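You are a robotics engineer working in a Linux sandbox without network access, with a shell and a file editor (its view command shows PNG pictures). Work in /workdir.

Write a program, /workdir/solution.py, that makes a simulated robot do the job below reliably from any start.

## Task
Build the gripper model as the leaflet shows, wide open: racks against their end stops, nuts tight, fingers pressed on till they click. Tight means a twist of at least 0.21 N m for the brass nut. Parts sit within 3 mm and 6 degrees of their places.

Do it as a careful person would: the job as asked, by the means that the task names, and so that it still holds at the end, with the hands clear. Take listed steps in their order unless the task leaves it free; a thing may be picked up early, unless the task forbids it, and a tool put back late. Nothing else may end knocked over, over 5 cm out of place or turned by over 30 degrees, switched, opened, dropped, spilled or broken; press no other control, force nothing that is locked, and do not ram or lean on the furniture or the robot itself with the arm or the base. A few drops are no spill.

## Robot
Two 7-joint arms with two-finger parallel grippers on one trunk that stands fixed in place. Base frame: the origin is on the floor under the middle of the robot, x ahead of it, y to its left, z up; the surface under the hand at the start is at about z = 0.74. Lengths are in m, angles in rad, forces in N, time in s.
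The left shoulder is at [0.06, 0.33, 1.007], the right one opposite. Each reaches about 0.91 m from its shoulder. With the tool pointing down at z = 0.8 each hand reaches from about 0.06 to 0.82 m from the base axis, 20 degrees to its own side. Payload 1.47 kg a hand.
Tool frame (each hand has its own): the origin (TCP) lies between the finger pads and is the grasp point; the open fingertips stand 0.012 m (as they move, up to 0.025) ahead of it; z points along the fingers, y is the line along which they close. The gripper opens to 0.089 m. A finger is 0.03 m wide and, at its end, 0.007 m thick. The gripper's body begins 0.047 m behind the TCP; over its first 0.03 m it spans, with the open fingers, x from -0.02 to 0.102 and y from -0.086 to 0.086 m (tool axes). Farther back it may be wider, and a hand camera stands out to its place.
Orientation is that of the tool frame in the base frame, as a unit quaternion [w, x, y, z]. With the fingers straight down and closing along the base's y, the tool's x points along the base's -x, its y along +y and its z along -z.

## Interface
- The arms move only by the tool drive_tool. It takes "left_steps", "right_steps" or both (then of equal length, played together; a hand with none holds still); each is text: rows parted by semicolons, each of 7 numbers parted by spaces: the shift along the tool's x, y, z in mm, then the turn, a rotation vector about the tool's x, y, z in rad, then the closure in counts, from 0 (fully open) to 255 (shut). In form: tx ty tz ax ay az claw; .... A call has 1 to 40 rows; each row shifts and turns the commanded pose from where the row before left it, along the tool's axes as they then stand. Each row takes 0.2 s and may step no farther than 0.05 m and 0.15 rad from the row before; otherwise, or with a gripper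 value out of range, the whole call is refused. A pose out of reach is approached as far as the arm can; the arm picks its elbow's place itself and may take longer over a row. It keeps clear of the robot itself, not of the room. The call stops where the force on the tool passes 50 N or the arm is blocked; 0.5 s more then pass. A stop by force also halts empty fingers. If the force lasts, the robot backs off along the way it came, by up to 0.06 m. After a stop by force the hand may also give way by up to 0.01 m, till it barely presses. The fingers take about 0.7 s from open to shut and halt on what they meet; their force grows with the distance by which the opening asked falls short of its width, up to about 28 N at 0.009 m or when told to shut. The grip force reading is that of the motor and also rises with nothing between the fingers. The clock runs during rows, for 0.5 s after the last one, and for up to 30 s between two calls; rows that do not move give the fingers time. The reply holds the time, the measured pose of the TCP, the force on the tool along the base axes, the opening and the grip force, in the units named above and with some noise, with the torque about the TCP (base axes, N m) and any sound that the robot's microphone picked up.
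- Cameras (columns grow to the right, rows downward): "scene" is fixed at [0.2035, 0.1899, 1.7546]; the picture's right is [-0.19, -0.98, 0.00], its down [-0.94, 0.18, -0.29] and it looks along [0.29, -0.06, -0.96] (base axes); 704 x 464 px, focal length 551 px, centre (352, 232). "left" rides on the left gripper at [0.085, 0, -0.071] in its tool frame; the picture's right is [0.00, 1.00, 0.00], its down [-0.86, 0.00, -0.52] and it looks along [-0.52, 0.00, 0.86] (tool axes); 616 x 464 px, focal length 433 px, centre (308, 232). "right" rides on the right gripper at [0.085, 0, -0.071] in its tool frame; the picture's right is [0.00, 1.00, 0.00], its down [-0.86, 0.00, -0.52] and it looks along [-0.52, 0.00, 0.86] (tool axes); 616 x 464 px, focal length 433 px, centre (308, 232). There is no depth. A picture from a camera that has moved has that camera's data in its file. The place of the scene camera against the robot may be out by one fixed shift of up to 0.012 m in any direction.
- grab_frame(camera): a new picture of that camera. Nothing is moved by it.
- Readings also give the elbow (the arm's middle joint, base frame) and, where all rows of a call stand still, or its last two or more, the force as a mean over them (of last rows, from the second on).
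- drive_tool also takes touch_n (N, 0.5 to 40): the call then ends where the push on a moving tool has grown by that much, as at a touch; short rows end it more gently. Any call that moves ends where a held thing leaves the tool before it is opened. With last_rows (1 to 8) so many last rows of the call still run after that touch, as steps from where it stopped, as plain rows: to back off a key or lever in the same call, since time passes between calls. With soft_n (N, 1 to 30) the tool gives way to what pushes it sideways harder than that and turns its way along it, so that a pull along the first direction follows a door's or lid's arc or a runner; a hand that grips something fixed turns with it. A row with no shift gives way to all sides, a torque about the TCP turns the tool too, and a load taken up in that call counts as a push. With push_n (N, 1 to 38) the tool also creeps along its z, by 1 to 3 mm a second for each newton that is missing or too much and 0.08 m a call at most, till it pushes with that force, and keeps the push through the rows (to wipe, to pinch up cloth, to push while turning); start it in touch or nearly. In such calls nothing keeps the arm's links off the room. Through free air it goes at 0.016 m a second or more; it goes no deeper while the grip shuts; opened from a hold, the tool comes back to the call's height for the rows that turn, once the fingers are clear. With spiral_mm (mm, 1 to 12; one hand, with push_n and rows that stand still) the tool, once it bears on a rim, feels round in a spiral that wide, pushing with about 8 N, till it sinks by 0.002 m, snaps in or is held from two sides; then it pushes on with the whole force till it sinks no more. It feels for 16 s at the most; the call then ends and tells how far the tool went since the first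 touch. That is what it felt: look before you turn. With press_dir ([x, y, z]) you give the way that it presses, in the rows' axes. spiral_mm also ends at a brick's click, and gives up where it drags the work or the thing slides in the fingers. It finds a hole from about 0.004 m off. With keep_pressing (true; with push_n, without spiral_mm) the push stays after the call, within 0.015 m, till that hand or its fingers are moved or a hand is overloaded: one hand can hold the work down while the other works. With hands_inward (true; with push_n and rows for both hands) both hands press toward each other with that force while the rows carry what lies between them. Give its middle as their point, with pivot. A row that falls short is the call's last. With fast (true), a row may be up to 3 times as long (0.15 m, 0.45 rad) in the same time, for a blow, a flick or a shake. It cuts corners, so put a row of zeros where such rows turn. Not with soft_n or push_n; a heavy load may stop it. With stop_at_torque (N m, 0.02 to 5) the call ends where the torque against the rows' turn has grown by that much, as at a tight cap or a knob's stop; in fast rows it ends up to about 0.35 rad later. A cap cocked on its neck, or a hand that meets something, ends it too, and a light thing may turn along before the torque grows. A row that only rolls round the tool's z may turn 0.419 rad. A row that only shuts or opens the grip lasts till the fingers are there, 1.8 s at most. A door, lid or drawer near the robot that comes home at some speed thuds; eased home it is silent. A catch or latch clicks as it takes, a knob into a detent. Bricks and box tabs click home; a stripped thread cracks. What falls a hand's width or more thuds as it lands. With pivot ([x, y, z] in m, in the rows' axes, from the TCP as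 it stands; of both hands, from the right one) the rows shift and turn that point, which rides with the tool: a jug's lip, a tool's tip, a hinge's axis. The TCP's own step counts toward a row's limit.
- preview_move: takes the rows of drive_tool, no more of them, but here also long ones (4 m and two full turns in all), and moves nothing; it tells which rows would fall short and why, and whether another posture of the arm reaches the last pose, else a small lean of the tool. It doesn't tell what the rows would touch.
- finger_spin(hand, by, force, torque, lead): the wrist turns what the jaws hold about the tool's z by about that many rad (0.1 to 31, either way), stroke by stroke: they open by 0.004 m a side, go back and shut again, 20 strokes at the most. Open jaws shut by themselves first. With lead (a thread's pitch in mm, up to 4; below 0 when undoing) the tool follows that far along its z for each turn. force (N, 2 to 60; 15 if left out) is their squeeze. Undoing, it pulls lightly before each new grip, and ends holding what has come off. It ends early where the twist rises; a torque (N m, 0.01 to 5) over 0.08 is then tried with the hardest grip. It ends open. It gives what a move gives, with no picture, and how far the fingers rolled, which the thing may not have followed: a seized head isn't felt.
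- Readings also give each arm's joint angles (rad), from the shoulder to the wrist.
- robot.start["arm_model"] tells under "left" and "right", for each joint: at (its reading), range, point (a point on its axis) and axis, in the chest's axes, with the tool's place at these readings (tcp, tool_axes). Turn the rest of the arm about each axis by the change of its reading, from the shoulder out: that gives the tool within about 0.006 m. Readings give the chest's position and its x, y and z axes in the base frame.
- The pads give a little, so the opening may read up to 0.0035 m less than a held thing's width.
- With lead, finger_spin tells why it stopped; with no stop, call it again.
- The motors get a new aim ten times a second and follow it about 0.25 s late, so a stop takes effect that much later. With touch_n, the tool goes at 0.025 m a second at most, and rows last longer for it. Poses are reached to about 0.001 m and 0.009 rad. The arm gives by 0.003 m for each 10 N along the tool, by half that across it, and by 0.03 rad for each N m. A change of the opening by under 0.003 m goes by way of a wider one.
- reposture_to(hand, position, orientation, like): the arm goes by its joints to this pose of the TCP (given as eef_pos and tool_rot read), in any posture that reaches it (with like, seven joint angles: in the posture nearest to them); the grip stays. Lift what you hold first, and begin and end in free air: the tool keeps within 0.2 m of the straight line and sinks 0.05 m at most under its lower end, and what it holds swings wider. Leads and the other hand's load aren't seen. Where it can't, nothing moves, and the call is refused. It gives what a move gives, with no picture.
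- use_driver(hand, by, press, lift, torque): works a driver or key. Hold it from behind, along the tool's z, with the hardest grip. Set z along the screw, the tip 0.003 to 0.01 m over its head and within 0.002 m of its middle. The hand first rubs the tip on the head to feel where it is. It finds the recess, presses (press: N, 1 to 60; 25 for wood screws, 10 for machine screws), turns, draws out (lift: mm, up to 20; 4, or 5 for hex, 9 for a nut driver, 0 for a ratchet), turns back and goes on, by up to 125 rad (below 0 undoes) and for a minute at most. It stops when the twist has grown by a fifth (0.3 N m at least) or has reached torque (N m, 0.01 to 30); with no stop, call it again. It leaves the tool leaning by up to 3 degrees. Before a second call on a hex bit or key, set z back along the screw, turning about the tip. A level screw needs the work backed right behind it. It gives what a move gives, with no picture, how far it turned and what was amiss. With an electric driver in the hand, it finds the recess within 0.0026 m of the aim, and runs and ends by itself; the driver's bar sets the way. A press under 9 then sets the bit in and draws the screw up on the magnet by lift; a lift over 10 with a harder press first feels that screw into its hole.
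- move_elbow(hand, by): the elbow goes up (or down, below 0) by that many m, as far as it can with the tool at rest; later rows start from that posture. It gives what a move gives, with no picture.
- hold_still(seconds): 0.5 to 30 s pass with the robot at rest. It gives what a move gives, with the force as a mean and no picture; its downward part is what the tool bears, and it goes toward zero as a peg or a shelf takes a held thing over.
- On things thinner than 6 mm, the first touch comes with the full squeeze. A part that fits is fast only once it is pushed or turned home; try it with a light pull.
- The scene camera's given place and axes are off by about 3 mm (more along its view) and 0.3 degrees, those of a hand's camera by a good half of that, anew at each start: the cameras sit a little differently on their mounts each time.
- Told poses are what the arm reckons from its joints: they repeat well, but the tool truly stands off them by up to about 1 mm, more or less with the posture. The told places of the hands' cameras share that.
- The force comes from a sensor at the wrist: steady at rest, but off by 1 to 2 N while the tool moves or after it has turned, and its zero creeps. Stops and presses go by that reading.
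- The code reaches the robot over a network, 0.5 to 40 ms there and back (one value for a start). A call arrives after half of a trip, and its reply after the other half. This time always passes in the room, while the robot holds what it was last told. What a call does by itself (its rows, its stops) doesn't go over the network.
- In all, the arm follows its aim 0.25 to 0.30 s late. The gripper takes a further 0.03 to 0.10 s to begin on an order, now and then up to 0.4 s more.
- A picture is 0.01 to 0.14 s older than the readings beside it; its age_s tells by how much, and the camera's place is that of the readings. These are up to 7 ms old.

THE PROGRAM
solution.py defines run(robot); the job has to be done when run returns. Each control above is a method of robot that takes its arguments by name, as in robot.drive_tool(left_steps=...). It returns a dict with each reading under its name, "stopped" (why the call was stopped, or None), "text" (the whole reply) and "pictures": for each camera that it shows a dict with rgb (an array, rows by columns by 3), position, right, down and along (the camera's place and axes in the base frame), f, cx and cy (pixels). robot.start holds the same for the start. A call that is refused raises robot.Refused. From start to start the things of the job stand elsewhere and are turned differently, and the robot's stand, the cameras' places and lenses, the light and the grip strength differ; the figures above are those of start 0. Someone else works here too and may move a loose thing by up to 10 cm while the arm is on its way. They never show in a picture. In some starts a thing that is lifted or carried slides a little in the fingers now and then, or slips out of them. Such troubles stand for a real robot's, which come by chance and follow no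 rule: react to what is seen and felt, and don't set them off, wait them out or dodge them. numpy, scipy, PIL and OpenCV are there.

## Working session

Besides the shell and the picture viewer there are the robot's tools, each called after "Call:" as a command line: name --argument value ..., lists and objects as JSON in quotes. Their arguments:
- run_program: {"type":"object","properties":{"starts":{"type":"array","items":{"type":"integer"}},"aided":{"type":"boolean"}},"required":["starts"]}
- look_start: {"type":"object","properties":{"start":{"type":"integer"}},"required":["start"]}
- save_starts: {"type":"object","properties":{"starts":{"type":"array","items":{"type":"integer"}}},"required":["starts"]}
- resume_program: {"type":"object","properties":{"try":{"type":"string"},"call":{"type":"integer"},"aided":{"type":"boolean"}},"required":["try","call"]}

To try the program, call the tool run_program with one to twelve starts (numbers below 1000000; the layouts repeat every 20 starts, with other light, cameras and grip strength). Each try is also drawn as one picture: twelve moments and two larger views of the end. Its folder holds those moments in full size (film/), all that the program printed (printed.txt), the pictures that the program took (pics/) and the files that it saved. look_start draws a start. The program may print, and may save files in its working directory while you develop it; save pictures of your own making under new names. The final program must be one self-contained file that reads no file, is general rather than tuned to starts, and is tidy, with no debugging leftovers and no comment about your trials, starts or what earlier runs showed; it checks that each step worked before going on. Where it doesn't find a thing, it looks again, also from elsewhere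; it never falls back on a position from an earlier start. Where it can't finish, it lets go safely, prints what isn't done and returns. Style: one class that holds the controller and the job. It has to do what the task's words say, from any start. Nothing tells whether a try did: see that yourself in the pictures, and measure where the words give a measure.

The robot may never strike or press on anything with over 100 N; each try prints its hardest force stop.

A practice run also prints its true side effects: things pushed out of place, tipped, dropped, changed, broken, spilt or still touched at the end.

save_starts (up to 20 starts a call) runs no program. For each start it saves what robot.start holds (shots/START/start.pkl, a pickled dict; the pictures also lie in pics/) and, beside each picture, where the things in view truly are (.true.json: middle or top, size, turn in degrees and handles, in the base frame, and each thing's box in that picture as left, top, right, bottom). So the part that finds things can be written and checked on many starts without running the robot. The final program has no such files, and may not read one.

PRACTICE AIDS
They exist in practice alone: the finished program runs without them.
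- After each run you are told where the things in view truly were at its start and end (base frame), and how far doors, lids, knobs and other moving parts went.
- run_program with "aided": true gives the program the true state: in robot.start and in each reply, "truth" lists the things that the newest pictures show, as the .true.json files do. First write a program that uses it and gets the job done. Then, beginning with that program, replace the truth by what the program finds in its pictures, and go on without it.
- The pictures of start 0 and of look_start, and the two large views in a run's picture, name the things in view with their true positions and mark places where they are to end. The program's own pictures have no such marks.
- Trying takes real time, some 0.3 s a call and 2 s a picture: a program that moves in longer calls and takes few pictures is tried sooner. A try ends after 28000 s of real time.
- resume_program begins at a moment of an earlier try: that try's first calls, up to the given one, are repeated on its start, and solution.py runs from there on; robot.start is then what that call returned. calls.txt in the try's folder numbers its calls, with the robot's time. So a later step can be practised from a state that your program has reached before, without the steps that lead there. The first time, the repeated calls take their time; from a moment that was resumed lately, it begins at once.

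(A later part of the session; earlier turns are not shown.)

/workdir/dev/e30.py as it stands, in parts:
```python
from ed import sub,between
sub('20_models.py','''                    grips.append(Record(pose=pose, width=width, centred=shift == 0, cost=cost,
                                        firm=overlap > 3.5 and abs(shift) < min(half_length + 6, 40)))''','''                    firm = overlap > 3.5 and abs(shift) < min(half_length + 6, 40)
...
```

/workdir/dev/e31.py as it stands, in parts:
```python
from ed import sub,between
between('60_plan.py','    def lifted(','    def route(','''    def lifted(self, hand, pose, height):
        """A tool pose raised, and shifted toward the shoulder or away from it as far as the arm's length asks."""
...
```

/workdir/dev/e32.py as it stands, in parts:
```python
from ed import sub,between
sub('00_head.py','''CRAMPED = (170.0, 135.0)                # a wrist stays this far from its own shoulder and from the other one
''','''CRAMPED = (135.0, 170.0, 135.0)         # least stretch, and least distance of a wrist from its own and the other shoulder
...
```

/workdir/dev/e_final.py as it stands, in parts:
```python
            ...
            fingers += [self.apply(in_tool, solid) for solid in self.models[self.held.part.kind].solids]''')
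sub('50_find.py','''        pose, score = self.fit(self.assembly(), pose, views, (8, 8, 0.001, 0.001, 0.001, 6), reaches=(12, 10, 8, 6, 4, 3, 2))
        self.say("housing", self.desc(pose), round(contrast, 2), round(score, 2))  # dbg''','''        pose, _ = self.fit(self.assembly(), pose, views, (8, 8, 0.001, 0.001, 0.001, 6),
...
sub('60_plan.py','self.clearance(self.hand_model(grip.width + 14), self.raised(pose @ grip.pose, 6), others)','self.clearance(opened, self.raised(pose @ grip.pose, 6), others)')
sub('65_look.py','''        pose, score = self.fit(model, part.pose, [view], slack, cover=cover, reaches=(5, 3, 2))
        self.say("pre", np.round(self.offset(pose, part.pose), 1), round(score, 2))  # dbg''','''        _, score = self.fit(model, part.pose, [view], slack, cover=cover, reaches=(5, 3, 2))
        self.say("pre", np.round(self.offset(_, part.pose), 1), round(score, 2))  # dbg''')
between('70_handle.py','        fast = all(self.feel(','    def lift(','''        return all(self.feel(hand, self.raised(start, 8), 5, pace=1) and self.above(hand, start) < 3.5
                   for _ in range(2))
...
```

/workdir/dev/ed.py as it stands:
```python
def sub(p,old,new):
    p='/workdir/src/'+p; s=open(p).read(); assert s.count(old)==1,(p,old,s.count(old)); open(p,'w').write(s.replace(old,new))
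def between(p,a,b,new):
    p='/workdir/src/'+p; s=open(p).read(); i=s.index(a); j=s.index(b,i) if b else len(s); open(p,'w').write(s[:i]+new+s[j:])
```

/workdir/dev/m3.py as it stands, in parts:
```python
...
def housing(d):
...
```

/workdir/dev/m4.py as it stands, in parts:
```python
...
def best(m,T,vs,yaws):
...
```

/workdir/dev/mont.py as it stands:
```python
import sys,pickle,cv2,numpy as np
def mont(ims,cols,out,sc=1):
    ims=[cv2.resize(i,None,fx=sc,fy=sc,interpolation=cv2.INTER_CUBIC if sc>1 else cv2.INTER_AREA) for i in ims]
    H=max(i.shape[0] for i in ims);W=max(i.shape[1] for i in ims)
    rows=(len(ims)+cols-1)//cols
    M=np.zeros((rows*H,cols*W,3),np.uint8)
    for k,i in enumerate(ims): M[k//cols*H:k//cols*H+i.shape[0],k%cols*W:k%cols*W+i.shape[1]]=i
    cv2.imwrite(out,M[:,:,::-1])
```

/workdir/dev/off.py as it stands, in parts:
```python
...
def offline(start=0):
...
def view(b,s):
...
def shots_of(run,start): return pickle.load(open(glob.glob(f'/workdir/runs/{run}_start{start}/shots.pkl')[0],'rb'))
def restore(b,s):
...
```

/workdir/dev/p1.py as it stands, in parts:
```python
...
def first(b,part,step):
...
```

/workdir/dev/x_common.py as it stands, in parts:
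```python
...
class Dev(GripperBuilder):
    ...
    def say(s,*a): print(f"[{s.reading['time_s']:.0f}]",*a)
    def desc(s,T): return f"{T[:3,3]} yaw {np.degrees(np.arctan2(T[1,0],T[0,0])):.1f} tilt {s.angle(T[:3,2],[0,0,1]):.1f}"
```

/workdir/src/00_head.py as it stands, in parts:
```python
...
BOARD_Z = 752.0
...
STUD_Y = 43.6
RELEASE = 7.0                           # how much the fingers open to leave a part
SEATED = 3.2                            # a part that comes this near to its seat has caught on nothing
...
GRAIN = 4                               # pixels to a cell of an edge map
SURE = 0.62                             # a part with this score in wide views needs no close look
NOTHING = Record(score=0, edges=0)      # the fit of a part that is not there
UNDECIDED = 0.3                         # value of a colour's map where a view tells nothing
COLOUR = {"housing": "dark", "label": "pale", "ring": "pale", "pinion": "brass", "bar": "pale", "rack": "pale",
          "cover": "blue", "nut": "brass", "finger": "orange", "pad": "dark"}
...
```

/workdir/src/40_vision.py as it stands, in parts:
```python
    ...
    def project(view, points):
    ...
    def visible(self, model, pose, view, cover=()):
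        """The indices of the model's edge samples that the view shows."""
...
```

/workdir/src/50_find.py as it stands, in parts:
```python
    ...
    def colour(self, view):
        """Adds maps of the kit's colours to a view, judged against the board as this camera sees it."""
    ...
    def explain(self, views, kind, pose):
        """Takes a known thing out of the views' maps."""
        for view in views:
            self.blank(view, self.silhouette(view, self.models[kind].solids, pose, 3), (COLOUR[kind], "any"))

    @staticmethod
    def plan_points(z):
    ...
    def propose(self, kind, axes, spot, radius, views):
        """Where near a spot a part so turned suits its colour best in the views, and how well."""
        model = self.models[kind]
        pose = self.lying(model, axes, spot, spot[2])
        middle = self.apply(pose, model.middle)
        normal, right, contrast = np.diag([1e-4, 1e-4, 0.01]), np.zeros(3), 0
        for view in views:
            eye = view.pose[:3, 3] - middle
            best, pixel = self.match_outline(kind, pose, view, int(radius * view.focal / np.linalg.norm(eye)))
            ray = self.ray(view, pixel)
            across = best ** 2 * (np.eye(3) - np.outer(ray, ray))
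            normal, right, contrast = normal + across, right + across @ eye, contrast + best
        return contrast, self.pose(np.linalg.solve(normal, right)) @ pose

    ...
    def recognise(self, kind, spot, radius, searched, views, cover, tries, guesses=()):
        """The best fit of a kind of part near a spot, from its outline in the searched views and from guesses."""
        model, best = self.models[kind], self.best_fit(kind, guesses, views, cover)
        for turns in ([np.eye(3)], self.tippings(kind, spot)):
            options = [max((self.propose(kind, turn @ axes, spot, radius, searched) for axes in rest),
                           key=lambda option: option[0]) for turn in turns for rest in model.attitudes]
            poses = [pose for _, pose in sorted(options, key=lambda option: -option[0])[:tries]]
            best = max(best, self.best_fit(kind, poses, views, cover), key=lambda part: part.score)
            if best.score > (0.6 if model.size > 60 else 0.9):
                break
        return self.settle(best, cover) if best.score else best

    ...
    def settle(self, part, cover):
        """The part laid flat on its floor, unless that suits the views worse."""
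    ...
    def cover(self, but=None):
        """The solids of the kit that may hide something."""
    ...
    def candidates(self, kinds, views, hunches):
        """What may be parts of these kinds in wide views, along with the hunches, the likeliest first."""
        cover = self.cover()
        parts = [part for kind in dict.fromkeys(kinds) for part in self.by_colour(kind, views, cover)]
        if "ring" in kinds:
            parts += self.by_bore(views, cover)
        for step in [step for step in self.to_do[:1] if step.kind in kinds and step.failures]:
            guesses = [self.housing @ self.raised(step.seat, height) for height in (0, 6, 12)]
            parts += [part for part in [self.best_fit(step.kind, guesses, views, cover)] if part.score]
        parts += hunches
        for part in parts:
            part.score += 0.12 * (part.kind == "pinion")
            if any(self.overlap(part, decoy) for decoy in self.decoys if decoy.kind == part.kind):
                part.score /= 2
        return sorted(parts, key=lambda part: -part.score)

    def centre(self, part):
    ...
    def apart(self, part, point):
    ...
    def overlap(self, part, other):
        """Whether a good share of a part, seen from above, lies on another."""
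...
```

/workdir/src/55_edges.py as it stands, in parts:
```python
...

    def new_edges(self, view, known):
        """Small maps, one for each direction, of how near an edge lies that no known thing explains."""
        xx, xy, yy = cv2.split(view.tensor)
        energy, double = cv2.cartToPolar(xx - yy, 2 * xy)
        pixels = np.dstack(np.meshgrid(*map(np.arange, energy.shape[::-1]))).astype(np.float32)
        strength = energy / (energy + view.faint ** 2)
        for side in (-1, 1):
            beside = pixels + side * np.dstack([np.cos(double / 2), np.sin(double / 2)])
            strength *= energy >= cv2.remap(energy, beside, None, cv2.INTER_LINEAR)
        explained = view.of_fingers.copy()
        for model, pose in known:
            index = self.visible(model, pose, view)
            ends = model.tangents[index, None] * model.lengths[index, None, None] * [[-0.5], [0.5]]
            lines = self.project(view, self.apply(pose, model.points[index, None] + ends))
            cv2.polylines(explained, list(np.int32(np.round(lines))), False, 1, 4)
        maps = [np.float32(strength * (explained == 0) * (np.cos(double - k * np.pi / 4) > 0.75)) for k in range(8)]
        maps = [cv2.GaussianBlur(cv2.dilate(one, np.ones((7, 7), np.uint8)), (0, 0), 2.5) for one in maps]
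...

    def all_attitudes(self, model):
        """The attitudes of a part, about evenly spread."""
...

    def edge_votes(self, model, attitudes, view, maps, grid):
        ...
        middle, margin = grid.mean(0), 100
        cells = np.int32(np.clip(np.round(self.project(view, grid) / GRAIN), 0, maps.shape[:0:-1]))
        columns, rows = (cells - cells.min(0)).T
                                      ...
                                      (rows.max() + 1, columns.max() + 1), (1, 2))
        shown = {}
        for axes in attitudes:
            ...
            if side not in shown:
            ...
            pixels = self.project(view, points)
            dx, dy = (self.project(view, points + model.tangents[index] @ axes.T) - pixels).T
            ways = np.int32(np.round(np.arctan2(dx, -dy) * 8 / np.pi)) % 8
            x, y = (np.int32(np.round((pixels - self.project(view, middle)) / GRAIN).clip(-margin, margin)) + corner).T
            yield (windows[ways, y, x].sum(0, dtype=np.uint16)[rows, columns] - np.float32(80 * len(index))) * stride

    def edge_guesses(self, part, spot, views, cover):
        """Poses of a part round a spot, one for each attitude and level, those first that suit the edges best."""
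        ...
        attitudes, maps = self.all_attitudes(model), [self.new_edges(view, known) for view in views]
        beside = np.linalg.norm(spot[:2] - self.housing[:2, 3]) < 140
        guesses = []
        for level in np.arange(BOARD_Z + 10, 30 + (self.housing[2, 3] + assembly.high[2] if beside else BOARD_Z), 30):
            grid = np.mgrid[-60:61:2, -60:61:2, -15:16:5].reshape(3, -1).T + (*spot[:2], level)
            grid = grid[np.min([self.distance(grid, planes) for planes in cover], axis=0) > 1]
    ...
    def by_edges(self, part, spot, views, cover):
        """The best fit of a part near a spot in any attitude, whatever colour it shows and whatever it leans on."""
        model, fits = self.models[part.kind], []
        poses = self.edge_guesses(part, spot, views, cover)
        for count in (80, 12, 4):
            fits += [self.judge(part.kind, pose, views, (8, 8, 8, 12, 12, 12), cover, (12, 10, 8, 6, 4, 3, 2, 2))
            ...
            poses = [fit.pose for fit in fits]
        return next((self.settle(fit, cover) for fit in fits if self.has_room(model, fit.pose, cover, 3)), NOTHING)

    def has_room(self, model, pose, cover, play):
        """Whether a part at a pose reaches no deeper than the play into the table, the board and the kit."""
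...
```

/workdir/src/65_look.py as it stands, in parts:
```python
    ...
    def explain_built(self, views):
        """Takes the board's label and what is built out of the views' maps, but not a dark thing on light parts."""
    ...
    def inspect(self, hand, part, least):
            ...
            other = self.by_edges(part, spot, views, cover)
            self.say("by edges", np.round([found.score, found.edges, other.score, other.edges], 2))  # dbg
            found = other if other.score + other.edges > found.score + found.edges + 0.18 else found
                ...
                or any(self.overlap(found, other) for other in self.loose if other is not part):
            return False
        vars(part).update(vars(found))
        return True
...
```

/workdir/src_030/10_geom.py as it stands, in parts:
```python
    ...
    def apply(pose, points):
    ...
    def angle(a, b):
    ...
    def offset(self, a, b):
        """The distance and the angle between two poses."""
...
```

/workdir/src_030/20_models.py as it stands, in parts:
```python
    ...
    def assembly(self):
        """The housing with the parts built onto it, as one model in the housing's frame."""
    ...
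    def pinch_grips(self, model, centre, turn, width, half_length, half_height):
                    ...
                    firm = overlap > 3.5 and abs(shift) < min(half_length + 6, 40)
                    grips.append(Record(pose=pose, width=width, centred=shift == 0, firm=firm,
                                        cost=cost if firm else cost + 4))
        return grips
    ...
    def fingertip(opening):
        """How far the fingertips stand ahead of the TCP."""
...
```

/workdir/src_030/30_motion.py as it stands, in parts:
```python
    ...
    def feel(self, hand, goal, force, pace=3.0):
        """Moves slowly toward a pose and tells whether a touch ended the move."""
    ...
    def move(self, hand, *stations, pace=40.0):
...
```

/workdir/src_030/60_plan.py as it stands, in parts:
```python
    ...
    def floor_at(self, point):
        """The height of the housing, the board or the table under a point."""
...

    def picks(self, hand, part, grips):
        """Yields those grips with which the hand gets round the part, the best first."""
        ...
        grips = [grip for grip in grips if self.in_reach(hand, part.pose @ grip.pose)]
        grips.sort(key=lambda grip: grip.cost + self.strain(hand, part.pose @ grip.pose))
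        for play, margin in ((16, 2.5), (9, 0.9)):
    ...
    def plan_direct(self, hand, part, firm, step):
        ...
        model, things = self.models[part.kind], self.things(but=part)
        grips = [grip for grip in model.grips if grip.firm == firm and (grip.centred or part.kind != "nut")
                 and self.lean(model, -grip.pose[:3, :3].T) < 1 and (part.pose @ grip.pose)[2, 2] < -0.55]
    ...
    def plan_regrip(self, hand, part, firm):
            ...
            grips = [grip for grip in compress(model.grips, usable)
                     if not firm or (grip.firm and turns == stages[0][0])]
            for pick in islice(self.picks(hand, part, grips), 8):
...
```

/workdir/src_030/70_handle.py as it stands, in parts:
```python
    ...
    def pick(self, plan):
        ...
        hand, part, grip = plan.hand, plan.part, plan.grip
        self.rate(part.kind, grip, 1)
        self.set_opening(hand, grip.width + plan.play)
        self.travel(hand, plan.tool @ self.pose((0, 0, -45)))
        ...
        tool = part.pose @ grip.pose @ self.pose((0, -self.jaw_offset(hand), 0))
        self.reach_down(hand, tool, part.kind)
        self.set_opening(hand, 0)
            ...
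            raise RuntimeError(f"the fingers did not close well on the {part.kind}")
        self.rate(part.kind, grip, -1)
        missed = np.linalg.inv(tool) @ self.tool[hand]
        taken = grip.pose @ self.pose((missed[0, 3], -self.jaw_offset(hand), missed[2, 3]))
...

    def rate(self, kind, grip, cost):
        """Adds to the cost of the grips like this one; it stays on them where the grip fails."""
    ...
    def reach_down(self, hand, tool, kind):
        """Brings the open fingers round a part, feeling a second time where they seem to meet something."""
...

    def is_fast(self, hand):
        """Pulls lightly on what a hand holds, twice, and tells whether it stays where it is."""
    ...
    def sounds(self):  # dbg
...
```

```bash
cd /workdir; grep -v "inspect.*\(finger\|nut\|cover\)\|housing \[\|by edges" runs/032_start106/printed.txt | sed "s/('\([a-z]*\)', \([0-9.]*\))/\1 \2/g" | cut -c1-175 | head -120
```

```text
[353] lost at [428.2 126.3 892.3]
[370] board [399.    51.27 752.  ] yaw -0.1 tilt 0.0 0.95 0.42
[392] edge -196 leaflet [598.  52. 740.] yaw -4.0 tilt 0.0 0.89
[411] calibrated right [423.22  28.7  797.74] yaw 85.8 tilt 0.2 [ 1.28  0.31 -2.61  0.08 -0.06  0.43] [0.5, 0.42, 0.37, 0.46, 0.45]
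[436] calibrated left [423.02  28.56 797.32] yaw 85.5 tilt 0.7 [ 2.56  0.49 -1.62 -0.09 -0.14  0.46] [0.53, 0.42, 0.4, 0.44, 0.41]
[496] inspect left pad 0.54 0.72 0.59 [237.75  75.77 739.22] yaw 149.4 tilt 0.0
[512] inspect left rack 0.35 0.45 0.59 [441.87 182.55 784.1 ] yaw -139.2 tilt 146.6
[512] stock [finger 0.7, cover 0.7, pad 0.62, finger 0.74, nut 0.75, pad 0.72, nut 0.79, rack 0.45] missing []
[547] inspect left rack 0.45 0.43 0.63 [441.75 182.32 784.03] yaw -139.1 tilt 146.7
[580] regrip left [-0.   -3.54 24.54] 18 16 lean 13 to [435.27 207.11 784.7 ] yaw 120.0 tilt 90.0
[585] pre [0.9 1.1] 0.51
[588] gripped 18.0 of 18 off [-0.   -0.43  0.47] [ 0.  -0.1  0.3]
[596] hold [ 0.86  0.14 -0.81] 0.61 free [ 1.37  0.13 -1.18] [-0.08 -1.7   0.84] 0.61
[600] set down [ 0.14 -0.38  0.29] [ 0.  -0.3 -0.2]
[612] inspect left rack 0.43 0.6 0.64 [435.22 206.81 784.27] yaw 120.4 tilt 90.0
[629] regrip left [-0.   -6.93 17.  ] 18 16 lean 30 to [407.07 285.38 752.  ] yaw -40.0 tilt 0.0
[633] pre [0.4 0.5] 0.6
[637] gripped 18.0 of 18 off [-0.81  0.77 -0.5 ] [ 0.6  0.2 -0.3]
[646] hold [-0.83 -0.16 -0.61] 0.68 free [-0.82 -0.15 -0.63] [-0.02  0.03  1.05] 0.69
[650] set down [ 0.05  0.12 -0.22] [0.2 0.2 0.5]
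[662] inspect left rack 0.6 0.63 0.68 [407.91 285.69 751.74] yaw -40.4 tilt 0.0
[662] direct left [ 0.  0. 16.] 18 16 lean 0 to [427.31  80.69 797.35] yaw -94.5 tilt 0.7
[667] pre [0.2 0. ] 0.66
[671] gripped 18.0 of 18 off [-0.14  0.54  0.85] [ 0.2 -0.3  0.2]
[678] INJECT drop rack 5 12 [128.  14.  91.]
Trying again: injected drop.
[734] inspect left pad 0.59 0.69 0.54 [237.79  75.73 739.38] yaw 149.7 tilt 0.0
[742] inspect left pad 0.59 0.61 0.47 [485.94 155.11 751.72] yaw 25.9 tilt 0.0
[762] inspect left rack 0.47 0.63 0.72 [436.66 206.96 752.34] yaw -75.9 tilt 5.4
[762] stock [nut 0.71, cover 0.68, finger 0.65, finger 0.62, pad 0.69, pad 0.61, nut 0.78, rack 0.63] missing []
[771] inspect left rack 0.63 0.59 0.65 [437.24 206.81 752.9 ] yaw -76.1 tilt 5.7
[771] direct left [ 0.  0. 16.] 18 16 lean 6 to [427.31  80.69 797.35] yaw -94.5 tilt 0.7
[804] pre [0.8 0.6] 0.76
[808] gripped 18.7 of 18 off [-0.39 -0.04  0.73] [0.1 0.2 0.2]
[814] INJECT drop rack 3 8 [85. -0. 92.]
Trying again: injected drop.
[870] inspect left pad 0.59 0.6 0.65 [485.76 155.34 751.06] yaw 26.9 tilt 0.0
[880] inspect left pad 0.58 0.7 0.55 [237.69  75.54 739.31] yaw 149.5 tilt 0.0
[888] inspect left rack 0.53 0.56 0.71 [474.03 187.51 752.39] yaw -101.2 tilt 6.1
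[888] stock [cover 0.73, finger 0.72, nut 0.71, finger 0.63, nut 0.78, pad 0.6, pad 0.7, rack 0.56] missing []
[924] inspect left rack 0.56 0.58 0.72 [474.19 187.29 752.62] yaw -101.3 tilt 6.2
[924] direct left [ 0.   0.  18.5] 20 16 lean 6 to [427.31  80.69 797.35] yaw -94.5 tilt 0.7
[959] pre [0.3 0.2] 0.77
[962] gripped 20.0 of 20 off [ 0.21 -0.63  0.21] [-0.4 -0.2  0.2]
[968] INJECT drop rack 4 8 [52.  0. 96.]
Trying again: injected drop.
[1048] inspect left pad 0.52 0.68 0.52 [238.33  75.76 739.66] yaw 149.5 tilt 0.0
[1066] inspect left pad 0.5 0.3 0.17 [511.81 158.01 751.82] yaw 111.7 tilt 0.0
[1075] inspect left pad 0.5 0.39 0.35 [519.68 167.86 758.12] yaw -151.5 tilt 90.0
[1085] inspect left rack 0.45 0.33 0.55 [484.68 167.59 782.76] yaw 24.7 tilt 144.7
[1085] stock [finger 0.66, nut 0.77, cover 0.86, finger 0.76, pad 0.68, nut 0.73, rack 0.33] missing ['pad']
[1111] inspect left rack 0.33 0.35 0.56 [484.73 167.52 782.73] yaw 24.7 tilt 144.7
[1134] regrip left [-0.   -2.5  25.33] 18 16 lean 5 to [386.68 233.81 784.7 ] yaw 20.0 tilt 90.0
[1139] pre [0.4 0.1] 0.62
[1142] met [ 0.4  -0.05 -5.61] [-0.2 -0.3  0.9] [0.01, 0.03, 0.0] []
[1144] met [-0.18  0.01 -5.57] [-0.5  0.2  2.1] [0.0, -0.07, 0.0] []
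Trying again: the fingers met something on their way to the rack.
[1203] inspect left pad 0.57 0.71 0.58 [237.9   75.8  739.01] yaw 149.6 tilt 0.0
[1232] inspect left rack 0.5 0.33 0.54 [484.87 166.63 783.61] yaw 24.8 tilt 144.7
[1232] stock [nut 0.71, cover 0.67, finger 0.66, pad 0.71, finger 0.74, nut 0.78, rack 0.33] missing ['pad']
[1259] inspect left rack 0.33 0.33 0.55 [484.55 167.7  782.77] yaw 24.7 tilt 144.8
[1280] regrip right [-0.   -6.93 25.  ] 18 16 lean 25 to [ 387.86 -181.38  784.7 ] yaw 40.0 tilt 90.0
[1287] pre [0.7 0.3] 0.45
[1290] met [  0.68   0.84 -12.39] [-0.8 -0.1  2.6] [-0.01, -0.03, 0.01] []
[1292] met [  0.67   0.44 -12.17] [-0.4 -1.   2.2] [-0.01, -0.01, 0.0] []
Trying again: the fingers met something on their way to the rack.
[1368] inspect left pad 0.58 0.7 0.56 [237.84  75.8  739.36] yaw 149.6 tilt 0.0
[1384] inspect left rack 0.5 0.34 0.56 [484.55 167.6  782.9 ] yaw 24.7 tilt 144.8
[1416] inspect right pad 0.24 0.24 0.47 [482.73   8.07 782.46] yaw -4.3 tilt 9.8
[1430] inspect right pad 0.22 0.28 0.56 [419.43 -22.86 819.22] yaw -94.2 tilt 180.0
[1430] stock [pad 0.28, nut 0.69, cover 0.68, finger 0.67, finger 0.77, pad 0.7, nut 0.78, rack 0.34] missing []
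[1448] inspect left rack 0.34 0.32 0.51 [484.51 167.87 782.39] yaw 24.7 tilt 144.8
[1448] regrip left [-0.   -2.5  25.33] 18 16 lean 5 to [386.68 233.81 784.7 ] yaw 20.0 tilt 90.0
[1474] pre [0.6 0.1] 0.57
[1477] met [ 0.49 -0.16 -6.17] [-1.1 -0.6  1.8] [0.07, -0.01, 0.02] []
[1479] met [ 0.17 -0.96 -5.99] [-0.2  0.1  1.7] [0.02, -0.05, 0.0] []
Trying again: the fingers met something on their way to the rack.
[1540] inspect left pad 0.56 0.71 0.58 [237.76  75.79 739.42] yaw 149.2 tilt 0.0
[1560] inspect right pad 0.5 0.18 0.37 [420.14 -23.03 819.14] yaw -93.5 tilt 180.0
[1577] inspect left rack 0.5 0.34 0.55 [484.65 167.71 782.64] yaw 24.7 tilt 144.8
[1604] inspect left pad 0.21 0.32 0.19 [512.08 158.91 751.9 ] yaw 121.4 tilt 0.0
[1614] inspect left pad 0.18 0.16 0.15 [399.77  44.77 808.43] yaw -4.3 tilt 90.0
[1614] stock [cover 0.73, finger 0.72, finger 0.64, nut 0.78, pad 0.71, nut 0.76, rack 0.34] missing ['pad']
[1627] inspect left rack 0.34 0.34 0.56 [484.61 167.81 782.68] yaw 24.7 tilt 144.7
[1648] regrip left [-0.   -6.93 25.  ] 18 16 lean 25 to [386.68 233.81 784.7 ] yaw 20.0 tilt 90.0
[1653] pre [0.2 0. ] 0.58
[1656] met [  0.5   0.3 -12.4] [ 0.  -0.3  1.3] [-0.01, 0.02, 0.02] []
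[1658] met [  0.57  -0.24 -12.32] [-1.3 -0.7  1.3] [0.07, -0.05, -0.02] []
Trying again: the fingers met something on their way to the rack.
[1744] inspect left pad 0.51 0.71 0.57 [237.84  75.68 739.47] yaw 149.3 tilt 0.0
[1762] inspect left rack 0.5 0.36 0.58 [484.76 167.44 783.53] yaw 24.7 tilt 144.7
[1787] inspect left pad 0.19 0.32 0.46 [518.81 169.44 758.45] yaw 68.2 tilt 90.0
[1787] stock [finger 0.66, cover 0.68, nut 0.78, nut 0.78, pad 0.71, finger 0.72, rack 0.36] missing ['pad']
[1797] inspect left rack 0.36 0.34 0.55 [484.71 167.61 782.69] yaw 24.7 tilt 144.8
[1818] regrip right [-0.   -6.93 25.  ] 18 16 lean 25 to [ 387.86 -181.38  784.7 ] yaw 40.0 tilt 90.0
[1824] pre [0.7 0.3] 0.46
[1827] met [  0.73   0.28 -12.14] [0.4 0.  0.1] [0.0, 0.06, 0.01] []
[1829] met [  1.07   1.16 -11.21] [-1.2 -0.5  2. ] [-0.01, -0.06, -0.03] []
Trying again: the fingers met something on their way to the rack.
[1903] inspect left pad 0.57 0.69 0.54 [237.71  75.72 739.55] yaw 149.5 tilt 0.0
[1918] inspect left rack 0.5 0.33 0.54 [484.66 167.55 782.85] yaw 24.7 tilt 144.8
[1918] stock [nut 0.69, cover 0.69, finger 0.67, finger 0.77, pad 0.69, nut 0.77, rack 0.33] missing ['pad']
[1943] inspect left rack 0.33 0.34 0.55 [484.6  167.61 782.75] yaw 24.7 tilt 144.8
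[1943] regrip left [-0.   -2.5  25.33] 18 16 lean 5 to [386.68 233.81 784.7 ] yaw 20.0 tilt 90.0
[1966] pre [0.6 0.1] 0.62
[1969] met [ 0.56 -0.19 -5.82] [-0.9 -0.4  1.4] [0.04, -0.04, 0.01] []
[1971] met [-0.52 -0.47 -5.92] [-0.6 -0.2  1.9] [0.0, 0.03, 0.01] []
Trying again: the fingers met something on their way to the rack.
[2045] inspect left pad 0.59 0.71 0.57 [237.61  75.78 739.6 ] yaw 149.4 tilt 0.0
[2060] inspect left rack 0.5 0.34 0.56 [484.63 167.65 782.8 ] yaw 24.7 tilt 144.8
[2090] inspect right pad 0.23 0.17 0.19 [372.51 -36.26 791.44] yaw 85.8 tilt 18.3
[2102] inspect right pad 0.23 0.27 0.45 [419.52 -20.05 838.87] yaw -93.9 tilt 51.8
[2121] inspect left pad 0.21 0.18 0.41 [361.49  38.65 781.05] yaw -4.7 tilt 165.4
[2121] stock [cover 0.68, nut 0.67, finger 0.67, finger 0.77, pad 0.71, nut 0.78, rack 0.34] missing ['pad']
[2133] inspect left rack 0.34 0.35 0.57 [484.57 167.76 782.9 ] yaw 24.6 tilt 144.8
[2155] regrip left [-0.   -2.5  25.33] 18 16 lean 5 to [386.68 233.81 784.7 ] yaw 20.0 tilt 90.0
[2160] pre [1.  0.1] 0.53
[2162] met [ 0.44 -0.03 -5.92] [-0.8 -0.7  1.3] [0.09, -0.05, 0.0] []
[2164] met [ 0.1   0.39 -5.45] [-0.1  0.4  1.4] [0.02, 0.05, 0.01] []
Stopped: the fingers met something on their way to the rack. Not done: rack, cover, nut, nut, finger, finger, pad, pad.
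```

```bash
cd /workdir/dev && cat > r5.py <<'E'
from off import *
S=shots_of('032',106); b=offline(); ims=[]
I=[k for k,s in enumerate(S) if s['tag']=='inspect rack' and 1090<s['time']<1112]+[k for k,s in enumerate(S) if s['tag'].startswith('pick') and 1130<s['time']<1290]
print(I,[(k,round(s['time'])) for k,s in enumerate(S) if s['tag']=='inspect pad'])
for k in I: ims.append((255*(S[k]['pic']['rgb'][100:420,130:490]/255.)**.7).astype(np.uint8))
mont(ims,4,'/tmp/m.png',1)
E
python3 r5.py
```

```text
[103, 104, 105, 124] [(24, 492), (25, 496), (49, 729), (50, 734), (51, 737), (52, 742), (70, 865), (71, 870), (72, 876), (73, 880), (93, 1044), (94, 1048), (97, 1061), (98, 1066), (99, 1072), (100, 1075), (114, 1199), (115, 1203), (135, 1364), (136, 1368), (141, 1412), (142, 1416), (143, 1425), (144, 1430), (158, 1536), (159, 1540), (162, 1556), (163, 1560), (166, 1599), (167, 1604), (168, 1610), (169, 1614), (187, 1740), (188, 1744), (193, 1782), (194, 1787), (208, 1898), (209, 1903), (227, 2041), (228, 2045), (233, 2085), (234, 2090), (235, 2098), (236, 2102), (237, 2116), (238, 2121)]
```

View /tmp/m.png

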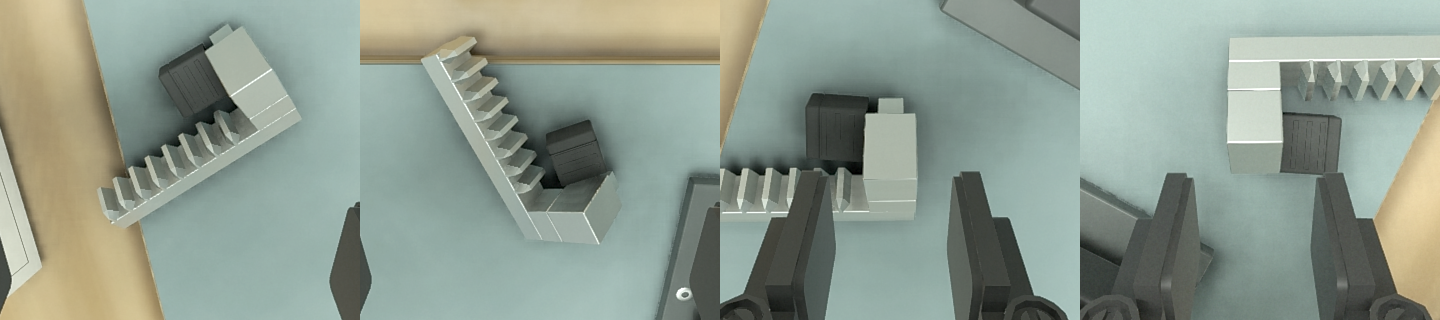

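```bash
cd /workdir/dev && python3 - <<'E'
from ed import *
between('55_edges.py','    def new_edges(','    def all_attitudes(','''    def explain_edges(self, view, but):
        """Takes the edges of the known things out of a view."""
        known = [(self.assembly(), self.housing), (self.models["board"], self.board)]
        known += [(self.models[part.kind], part.pose) for part in self.loose if part is not but]
        explained = view.of_fingers.copy()
        for model, pose in known:
            index = self.visible(model, pose, view)
            ends = model.tangents[index, None] * model.lengths[index, None, None] * [[-0.5], [0.5]]
            lines = self.project(view, self.apply(pose, model.points[index, None] + ends))
            cv2.polylines(explained, list(np.int32(np.round(lines))), False, 1, 5)
        view.tensor[explained > 0] = 0

    @staticmethod
    def edge_maps(view):
        """Small maps, one for each of eight directions, of how near an edge lies."""
        xx, xy, yy = cv2.split(view.tensor)
        energy, double = cv2.cartToPolar(xx - yy, 2 * xy)
        pixels = np.dstack(np.meshgrid(*map(np.arange, energy.shape[::-1]))).astype(np.float32)
        strength = energy / (energy + view.faint ** 2)
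        for side in (-1, 1):
            beside = pixels + side * np.dstack([np.cos(double / 2), np.sin(double / 2)])
            beside = cv2.remap(energy, beside, None, cv2.INTER_LINEAR)
            strength *= (energy >= beside) & (beside > 0)
        maps = [np.float32(strength * (np.cos(double - k * np.pi / 4) > 0.75)) for k in range(8)]
        maps = [cv2.GaussianBlur(cv2.dilate(one, np.ones((7, 7), np.uint8)), (0, 0), 2.5) for one in maps]
        return np.array([255 * one[::GRAIN, ::GRAIN] for one in maps], np.uint8)

''')
between('55_edges.py','    def edge_guesses(','        beside = np.linalg','''    def edge_guesses(self, model, spot, views, cover):
        """Poses of a part round a spot, one for each attitude and level, those first that suit the edges best."""
        attitudes, maps = self.all_attitudes(model), [self.edge_maps(view) for view in views]
''')
sub('55_edges.py','''        guesses = []
        for level in np.arange(BOARD_Z + 10, 30 + (self.housing[2, 3] + assembly.high[2] if beside else BOARD_Z), 30):
''','''        top = self.housing[2, 3] + self.assembly().high[2] if beside else BOARD_Z
        guesses = []
        for level in np.arange(BOARD_Z + 10, top + 30, 30):
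''')
sub('55_edges.py','''        poses = self.edge_guesses(part, spot, views, cover)
''','''        for view in views:
            self.explain_edges(view, but=part)
        poses = self.edge_guesses(model, spot, views, cover)
''')
E
cat > r6.py <<'E'
from off import *
import multiprocessing as mp
S=shots_of('032',106)
def case(a):
    k,known=a; b=offline(); pair=S[k:k+2]; s=pair[0]; kind=s['tag'].split()[1]
    restore(b,s); b.board_tone=dict(pair[1]['tone']); cl=[b.colour(view(b,x)) for x in pair]
    if known and not any(p.kind=='rack' for p in b.loose): b.loose+=[Record(kind=k_,pose=p) for k_,p in S[105]['loose'] if k_=='rack']
    A=sum(np.eye(3)-np.outer(v.told[:3,2],v.told[:3,2]) for v in cl); r=sum((np.eye(3)-np.outer(v.told[:3,2],v.told[:3,2]))@v.told[:3,3] for v in cl)
    mid=np.linalg.solve(A,r); own=[p for p in b.loose if p.kind==kind and b.apart(p,mid)<12]
    part=own[0] if own else Record(kind=kind); cover=b.cover(but=part); b.explain_built(cl); spot=np.r_[mid[:2],b.floor_at(mid)]
    f=b.recognise(kind,spot,20,cl,cl,cover,8,[p.pose for p in own]); e=b.by_edges(part,spot,cl,cover)
    print(k,kind,known,mid.round(),'rest',round(f.score,2),round(f.edges,2),b.centre(f).round(),'edges',round(e.score,2),round(e.edges,2),e.score and b.centre(e).round(),e.score and [b.overlap(e,o) for o in b.loose if o.kind=='rack' and o is not part],flush=True)
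with mp.Pool(2) as P: P.map(case,[(97,0),(97,1),(99,0),(99,1),(166,1),(193,1),(141,1),(143,1),(162,1),(168,1),(233,1),(235,1),(237,1),(103,0),(26,0)],1)
E
python3 r6.py
```

```text
97 pad 0 [508. 164. 759.] rest 0.36 0.29 [512. 157. 763.] edges 0.2 0.2 [519. 197. 759.] []
97 pad 1 [508. 164. 759.] rest 0.35 0.26 [512. 157. 762.] edges 0.34 0.47 [509. 164. 758.] [np.False_]
99 pad 0 [485. 155. 761.] rest 0.39 0.38 [509. 164. 758.] edges 0.27 0.2 [511. 190. 762.] []
99 pad 1 [485. 155. 761.] rest 0.43 0.45 [509. 164. 758.] edges 0.46 0.5 [509. 164. 758.] [np.False_]
166 pad 1 [511. 166. 762.] rest 0.31 0.18 [512. 159. 763.] edges 0.32 0.3 [513. 166. 760.] [np.False_]
193 pad 1 [512. 166. 762.] rest 0.31 0.19 [512. 160. 763.] edges 0.35 0.38 [513. 167. 759.] [np.True_]
141 pad 1 [462. -37. 810.] rest 0.07 0.12 [466. -45. 808.] edges 0.22 0.37 [483.  10. 780.] [np.False_]
143 pad 1 [378. -32. 808.] rest 0.14 0.27 [374. -15. 793.] edges 0.25 0.49 [430. -24. 808.] [np.False_]
162 pad 1 [420. -22. 810.] rest 0.08 0.17 [412.  -9. 808.] edges 0.1 0.12 [449.  -6. 808.] [np.False_]
168 pad 1 [397.  32. 808.] rest 0.16 0.13 [399.  34. 808.] edges 0.04 0.09 [439. -27. 808.] [np.False_]
233 pad 1 [378. -29. 811.] rest 0.18 0.29 [360. -30. 790.] edges 0.06 0.11 [435. -15. 808.] [np.False_]
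235 pad 1 [361. -12. 813.] rest 0.13 0.26 [380. -16. 808.] edges 0.01 0.01 [341.  48. 763.] [np.False_]
237 pad 1 [384.  93. 807.] rest 0.12 0.21 [377.  95. 789.] edges 0.06 0.14 [346.  47. 763.] [np.False_]
26 nut 0 [285. 336. 759.] rest 0.79 0.76 [285. 334. 759.] edges 0.79 0.77 [285. 334. 759.] []
103 rack 0 [521. 184. 761.] rest 0.35 0.56 [522. 183. 762.] edges 0.34 0.54 [522. 183. 762.] []
```

```bash
cd /workdir/dev && python3 - <<'E'
from ed import *
sub('55_edges.py','''    def edge_maps(view):
        """Small maps, one for each of eight directions, of how near an edge lies."""''','''    def edge_maps(view, colour):
        """Small maps of how near an edge lies, one for each of eight directions, and a last one of a colour."""''')
sub('55_edges.py','''        maps = [cv2.GaussianBlur(cv2.dilate(one, np.ones((7, 7), np.uint8)), (0, 0), 2.5) for one in maps]
''','''        maps = [cv2.GaussianBlur(cv2.dilate(one, np.ones((7, 7), np.uint8)), (0, 0), 2.5) for one in maps]
        maps.append(cv2.GaussianBlur(np.float32(view.maps[colour]), (0, 0), 7))
''')
between('55_edges.py','''        cells = np.int32(np.clip''','''        shown = {}''','''        cells = np.int32(np.clip(np.round(self.project(view, grid) / GRAIN), 0, np.subtract(maps.shape[:0:-1], 1)))
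        chance = np.float32(90 - 0.3 * maps[-1, cells[:, 1], cells[:, 0]])
        columns, rows = (cells - cells.min(0)).T
        corner = cells.min(0) + margin
        windows = sliding_window_view(np.pad(maps, ((0, 0), (margin, margin), (margin, margin))),
                                      (rows.max() + 1, columns.max() + 1), (1, 2))
''')
sub('55_edges.py',' - np.float32(80 * len(index))) * stride',' - chance * len(index)) * stride')
sub('55_edges.py','''    def edge_guesses(self, model, spot, views, cover):''','''    def edge_guesses(self, kind, spot, views, cover):''')
sub('55_edges.py','''        attitudes, maps = self.all_attitudes(model), [self.edge_maps(view) for view in views]
''','''        model = self.models[kind]
        attitudes, maps = self.all_attitudes(model), [self.edge_maps(view, COLOUR[kind]) for view in views]
''')
sub('55_edges.py','self.edge_guesses(model, spot','self.edge_guesses(part.kind, spot')
sub('55_edges.py','''        """The best fit of a part near a spot in any attitude, whatever colour it shows and whatever it leans on."""
''','''        """The best fit of a part near a spot in any attitude, whatever it leans on.

        Edges count for more than colour here, for tilted metal mirrors what is round it.
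        """
''')
sub('55_edges.py','''        return next((self.settle(fit, cover) for fit in fits if self.has_room(model, fit.pose, cover, 3)), NOTHING)
''','''        for fit in fits:
            if self.has_room(model, fit.pose, cover, 3):
                fit = self.settle(fit, cover)
                fit.score += max(0, fit.edges - fit.score) * (0.85 if model.size > LARGE else 0.5)
                return fit
        return NOTHING
''')
sub('55_edges.py','model.size > 60','model.size > LARGE')
sub('20_models.py','model.size > 60','model.size > LARGE')
sub('50_find.py','model.size > 60','model.size > LARGE')
sub('00_head.py','''RELEASE = 7.0 ''','''LARGE = 60                              # bars, racks and the cover are longer than this
RELEASE = 7.0 ''')
sub('00_head.py','NOTHING = Record(score=0, edges=0)      #','NOTHING = Record(score=0)               #')
between('65_look.py','''            self.say("by edges"''','''            return False
        vars(part)''','''            self.say("by edges", np.round([found.score, other.score], 2))  # dbg
            found = other if other.score > found.score + 0.08 * (found.score >= least) else found
        self.say("inspect", hand, part.kind, round(part.score, 2), round(found.score, 2), found.score and self.desc(found.pose))  # dbg
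        if found.score < least or any(self.overlap(found, other) for other in self.loose if other is not part):
''')
sub('50_find.py','''the likeliest first."""
        cover''','''large and likely ones first."""
        cover''')
sub('50_find.py','''        return sorted(parts, key=lambda part: -part.score)
''','''        return sorted(parts, key=lambda part: (self.models[part.kind].size < LARGE, -part.score))
''')
# grips
sub('20_models.py','''                    grips.append(Record(pose=pose, width=width, centred=shift == 0, firm=firm,
                                        cost=cost if firm else cost + 4))''','''                    grips.append(Record(pose=pose, width=width, overlap=overlap, centred=shift == 0, firm=firm,
                                        cost=cost if firm else cost + 4, failures=0))''')
sub('60_plan.py','grips.sort(key=lambda grip: grip.cost + self.strain','grips.sort(key=lambda grip: grip.cost + grip.failures + self.strain')
sub('60_plan.py','''    def picks(self''','''    @staticmethod
    def is_firm(grip):
        return grip.firm and grip.failures < 2

    def picks(self''')
sub('60_plan.py','''        grips = [grip for grip in model.grips if grip.firm == firm and (grip.centred or part.kind != "nut")''','''        grips = [grip for grip in model.grips if self.is_firm(grip) == firm and (grip.centred or part.kind != "nut")''')
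sub('60_plan.py','(grip.firm and turns ==','(self.is_firm(grip) and turns ==')
sub('70_handle.py','''        self.rate(part.kind, grip, 1)
''','''        grips = self.models[part.kind].grips
        for other in grips:     # counted as failed until the part is in the hand
            other.failures += other.width == grip.width and self.angle(other.pose[:3, 2], grip.pose[:3, 2]) < 20
''')
sub('70_handle.py','''        self.rate(part.kind, grip, -1)
''','''        for other in grips:
            other.failures = 0
''')
sub('70_handle.py','self.reach_down(hand, tool, part.kind)','self.reach_down(hand, tool, part.kind, grip.overlap - 3.5)')
between('70_handle.py','    def rate(','    def is_fast(','''    def reach_down(self, hand, tool, kind, spare=0.0):
        """Brings the open fingers round a part, feeling a second time where they seem to meet something.

        If they meet it again with no more than the spare depth left, they stay just short of it.
        """
        for force in (5, 7):
            if not self.feel(hand, tool, force, pace=5) or self.offset(self.tool[hand], tool)[0] < 2.5:
                return
            self.say("met", (np.linalg.inv(tool) @ self.tool[hand])[:3, 3], self.force(hand), self.reading[hand + "_torque"], self.sounds())  # dbg
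            if force == 7 and self.offset(self.tool[hand], tool)[0] < spare:
                return self.move(hand, self.tool[hand] @ self.pose((0, 0, -0.7)))
            self.move(hand, self.tool[hand] @ self.pose((0, 0, -4)), pace=4)
        raise RuntimeError(f"the fingers met something on their way to the {kind}")

''')
E
sed -i "s/round(f.score,2),round(f.edges,2),b.centre(f).round(),'edges',round(e.score,2),round(e.edges,2)/round(f.score,2),b.centre(f).round(),'edges',round(e.score,2),e.score and round(e.edges,2)/" r6.py; python3 r6.py; python3 r2.py | grep -v '^\[0\]' | grep -v None; python3 final.py; python3 - <<'E'
from off import *
b=offline()
for g in b.models['rack'].grips:
    t=b.apply(g.pose,[0,0,b.fingertip(g.width)])
    if np.allclose(t,[0,-2.5,25.33],atol=.05) or np.allclose(t,[0,-6.93,25],atol=.05): print(t,g.overlap,g.pose[:3,2])
E
```

```text
97 pad 0 [508. 164. 759.] rest 0.36 [512. 157. 763.] edges 0.29 0.22 [512. 162. 763.] []
97 pad 1 [508. 164. 759.] rest 0.35 [512. 157. 762.] edges 0.4 0.47 [509. 164. 758.] [np.False_]
99 pad 0 [485. 155. 761.] rest 0.39 [509. 164. 758.] edges 0.27 0.2 [511. 190. 762.] []
99 pad 1 [485. 155. 761.] rest 0.43 [509. 164. 758.] edges 0.48 0.5 [509. 164. 758.] [np.False_]
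166 pad 1 [511. 166. 762.] rest 0.31 [512. 159. 763.] edges 0.32 0.3 [513. 166. 760.] [np.False_]
193 pad 1 [512. 166. 762.] rest 0.31 [512. 160. 763.] edges 0.36 0.38 [513. 167. 759.] [np.True_]
143 pad 1 [378. -32. 808.] rest 0.14 [374. -15. 793.] edges 0.1 0.09 [394.   8. 808.] [np.False_]
141 pad 1 [462. -37. 810.] rest 0.07 [466. -45. 808.] edges 0.24 0.25 [522. -56. 863.] [np.False_]
162 pad 1 [420. -22. 810.] rest 0.08 [412.  -9. 808.] edges 0.1 0.11 [450.  -2. 808.] [np.False_]
168 pad 1 [397.  32. 808.] rest 0.16 [399.  34. 808.] edges 0.06 0.09 [439. -27. 808.] [np.False_]
233 pad 1 [378. -29. 811.] rest 0.18 [360. -30. 790.] edges 0.08 0.11 [435. -15. 808.] [np.False_]
235 pad 1 [361. -12. 813.] rest 0.13 [380. -16. 808.] edges 0.01 0.01 [341.  48. 763.] [np.False_]
237 pad 1 [384.  93. 807.] rest 0.12 [377.  95. 789.] edges 0.02 0.02 [412.  61. 808.] [np.False_]
26 nut 0 [285. 336. 759.] rest 0.79 [285. 334. 759.] edges 0.79 0.77 [285. 334. 759.] []
103 rack 0 [521. 184. 761.] rest 0.35 [522. 183. 762.] edges 0.51 0.54 [522. 183. 762.] []
1 12 0.49 0.5 [409.25 155.28 766.11] [440.84 182.91 783.47] yaw -138.6 tilt 146.6
0 12 0.49 0.5 [409.26 155.19 766.17] [440.85 182.87 783.45] yaw -138.7 tilt 146.9
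2 29 0.46 0.48 [451.56  26.09 838.06] [476.77  60.95 823.5 ] yaw -104.5 tilt 15.4
    True False left (18, 16, np.float64(4.6), 13, '[434.31 186.6  784.7 ] yaw 120.0 tilt 90.0')
    True False right (18, 16, np.float64(4.6), 6, '[ 448.47 -249.16  784.7 ] yaw 140.0 tilt 90.0')
    False False left (18, 16, np.float64(4.6), 13, '[434.31 186.6  784.7 ] yaw 120.0 tilt 90.0')
    False False right (18, 16, np.float64(4.6), 6, '[ 448.47 -249.16  784.7 ] yaw 140.0 tilt 90.0')
3 28 0.46 0.48 [451.56  26.09 838.05] [476.77  60.95 823.5 ] yaw -104.5 tilt 15.4
4 29 0.18 0.19 [461.6   62.11 837.33] [486.65  96.78 822.06] yaw -105.0 tilt 13.6
    True True left (18, 16, np.float64(4.7), 15, '[477.07 101.65 797.95] yaw -90.1 tilt 0.4')
    True True right (18, 16, np.float64(4.7), 15, '[477.07 101.65 797.95] yaw -90.1 tilt 0.4')
    True False left (18, 16, np.float64(4.4), 1, '[460.29 205.4  752.  ] yaw 160.0 tilt 0.0')
    True False right (18, 16, np.float64(4.4), 1, '[ 462.71 -184.81  752.  ] yaw 140.0 tilt 0.0')
    False False left (18, 16, np.float64(4.4), 1, '[460.29 205.4  752.  ] yaw 160.0 tilt 0.0')
    False False right (18, 16, np.float64(4.4), 1, '[ 462.71 -184.81  752.  ] yaw 140.0 tilt 0.0')
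5 29 0.46 0.48 [451.56  26.09 838.05] [476.77  60.95 823.49] yaw -104.5 tilt 15.4
attrs never read set()
undefined self attrs set()
1946 lines
[-0.   -6.93 25.  ] 19.160254037844386 [-0.   -0.87  0.5 ]
[-0.   -6.93 25.  ] 19.160254037844386 [-0.   -0.87  0.5 ]
[-0.   -2.5  25.33] 14.330127018922196 [-0.   -0.5   0.87]
[-0.   -2.5  25.33] 14.330127018922196 [-0.   -0.5   0.87]
```

```bash
cd /workdir/dev && python3 - <<'E'
from ed import *
between('55_edges.py','    def explain_edges(','    def all_attitudes(','''    @staticmethod
    def edge_ways(view):
        """A view's edge energy, the direction across its edges, and which of eight ways each pixel's edge is near."""
        xx, xy, yy = cv2.split(view.tensor)
        energy, double = cv2.cartToPolar(xx - yy, 2 * xy)
        return energy, double / 2, [np.cos(double - way * np.pi / 4) > 0.75 for way in range(8)]

    @staticmethod
    def way_of(along):
        """The nearest of the eight ways for edges that run along these vectors in a picture."""
        return np.int32(np.round(np.arctan2(along[:, 0], -along[:, 1]) * 8 / np.pi)) % 8

    def explain_edges(self, view, but):
        """Takes the edges of the known things out of a view."""
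        known = [(self.assembly(), self.housing), (self.models["board"], self.board)]
        known += [(self.models[part.kind], part.pose) for part in self.loose if part is not but]
        lines = []
        for model, pose in known:
            index = self.visible(model, pose, view)
            ends = model.tangents[index, None] * model.lengths[index, None, None] * [[-0.5], [0.5]]
            lines.append(self.project(view, self.apply(pose, model.points[index, None] + ends)))
        lines = np.vstack(lines)
        for way, near in enumerate(self.edge_ways(view)[2]):
            same = np.int32(np.round(lines[self.way_of(lines[:, 1] - lines[:, 0]) == way]))
            explained = cv2.polylines(np.zeros(near.shape, np.uint8), list(same), False, 1, 4)
            view.tensor[(explained & near | view.of_fingers) > 0] = 0

    def edge_maps(self, view, colour):
        """Small maps of how near an edge lies, one for each of the eight ways, and a last one of a colour."""
        energy, across, ways = self.edge_ways(view)
        pixels = np.dstack(np.meshgrid(*map(np.arange, energy.shape[::-1]))).astype(np.float32)
        strength = np.float32(energy / (energy + view.faint ** 2))
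        for side in (-1, 1):
            beside = pixels + side * np.dstack([np.cos(across), np.sin(across)])
            beside = cv2.remap(energy, beside, None, cv2.INTER_LINEAR)
            strength *= (energy >= beside) & (beside > 0)
        maps = [cv2.GaussianBlur(cv2.dilate(strength * near, np.ones((7, 7), np.uint8)), (0, 0), 2.5) for near in ways]
        maps.append(cv2.GaussianBlur(np.float32(view.maps[colour]), (0, 0), 7))
        return np.array([255 * one[::GRAIN, ::GRAIN] for one in maps], np.uint8)

''')
between('55_edges.py','''            dx, dy = (self.project''','''            x, y = (np.int32''','''            ways = self.way_of(self.project(view, points + model.tangents[index] @ axes.T) - pixels)
''')
E
python3 r6.py; python3 r2.py | grep -v '^\[0\]' | grep -v "None\|left\|right"
```

```text
97 pad 0 [508. 164. 759.] rest 0.36 [512. 157. 763.] edges 0.29 0.22 [512. 162. 763.] []
97 pad 1 [508. 164. 759.] rest 0.35 [512. 157. 762.] edges 0.42 0.49 [509. 164. 758.] [np.False_]
99 pad 0 [485. 155. 761.] rest 0.39 [509. 164. 758.] edges 0.27 0.2 [511. 190. 762.] []
99 pad 1 [485. 155. 761.] rest 0.43 [509. 164. 758.] edges 0.49 0.51 [509. 164. 758.] [np.False_]
166 pad 1 [511. 166. 762.] rest 0.31 [512. 159. 763.] edges 0.35 0.38 [510. 165. 759.] [np.True_]
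193 pad 1 [512. 166. 762.] rest 0.31 [512. 160. 763.] edges 0.39 0.45 [509. 166. 758.] [np.True_]
141 pad 1 [462. -37. 810.] rest 0.07 [466. -45. 808.] edges 0.18 0.24 [433. -23. 808.] [np.False_]
143 pad 1 [378. -32. 808.] rest 0.14 [374. -15. 793.] edges 0.17 0.23 [427. -23. 808.] [np.False_]
162 pad 1 [420. -22. 810.] rest 0.08 [412.  -9. 808.] edges 0.05 0.07 [418. -21. 808.] [np.False_]
168 pad 1 [397.  32. 808.] rest 0.16 [399.  34. 808.] edges 0.12 0.12 [450.  71. 804.] [np.False_]
233 pad 1 [378. -29. 811.] rest 0.18 [360. -30. 790.] edges 0.08 0.11 [419. -21. 808.] [np.False_]
235 pad 1 [361. -12. 813.] rest 0.13 [380. -16. 808.] edges 0.31 0.38 [397. -27. 810.] [np.False_]
237 pad 1 [384.  93. 807.] rest 0.12 [377.  95. 789.] edges 0.05 0.05 [400.  76. 808.] [np.False_]
26 nut 0 [285. 336. 759.] rest 0.79 [285. 334. 759.] edges 0.79 0.77 [285. 334. 759.] []
103 rack 0 [521. 184. 761.] rest 0.35 [522. 183. 762.] edges 0.53 0.56 [522. 183. 762.] []
1 11 0.5 0.51 [409.24 155.23 766.23] [440.85 182.9  783.49] yaw -138.6 tilt 146.6
0 11 0.5 0.52 [409.26 155.14 766.24] [440.84 182.87 783.46] yaw -138.7 tilt 147.0
2 28 0.59 0.62 [451.57  26.1  838.03] [476.72  61.   823.47] yaw -104.5 tilt 15.3
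3 28 0.59 0.62 [451.57  26.1  838.03] [476.72  61.   823.47] yaw -104.5 tilt 15.3
4 27 0.6 0.63 [451.71  25.75 838.1 ] [476.87  60.64 823.5 ] yaw -104.5 tilt 15.1
5 28 0.59 0.62 [451.56  26.1  838.03] [476.72  61.   823.47] yaw -104.5 tilt 15.3
```

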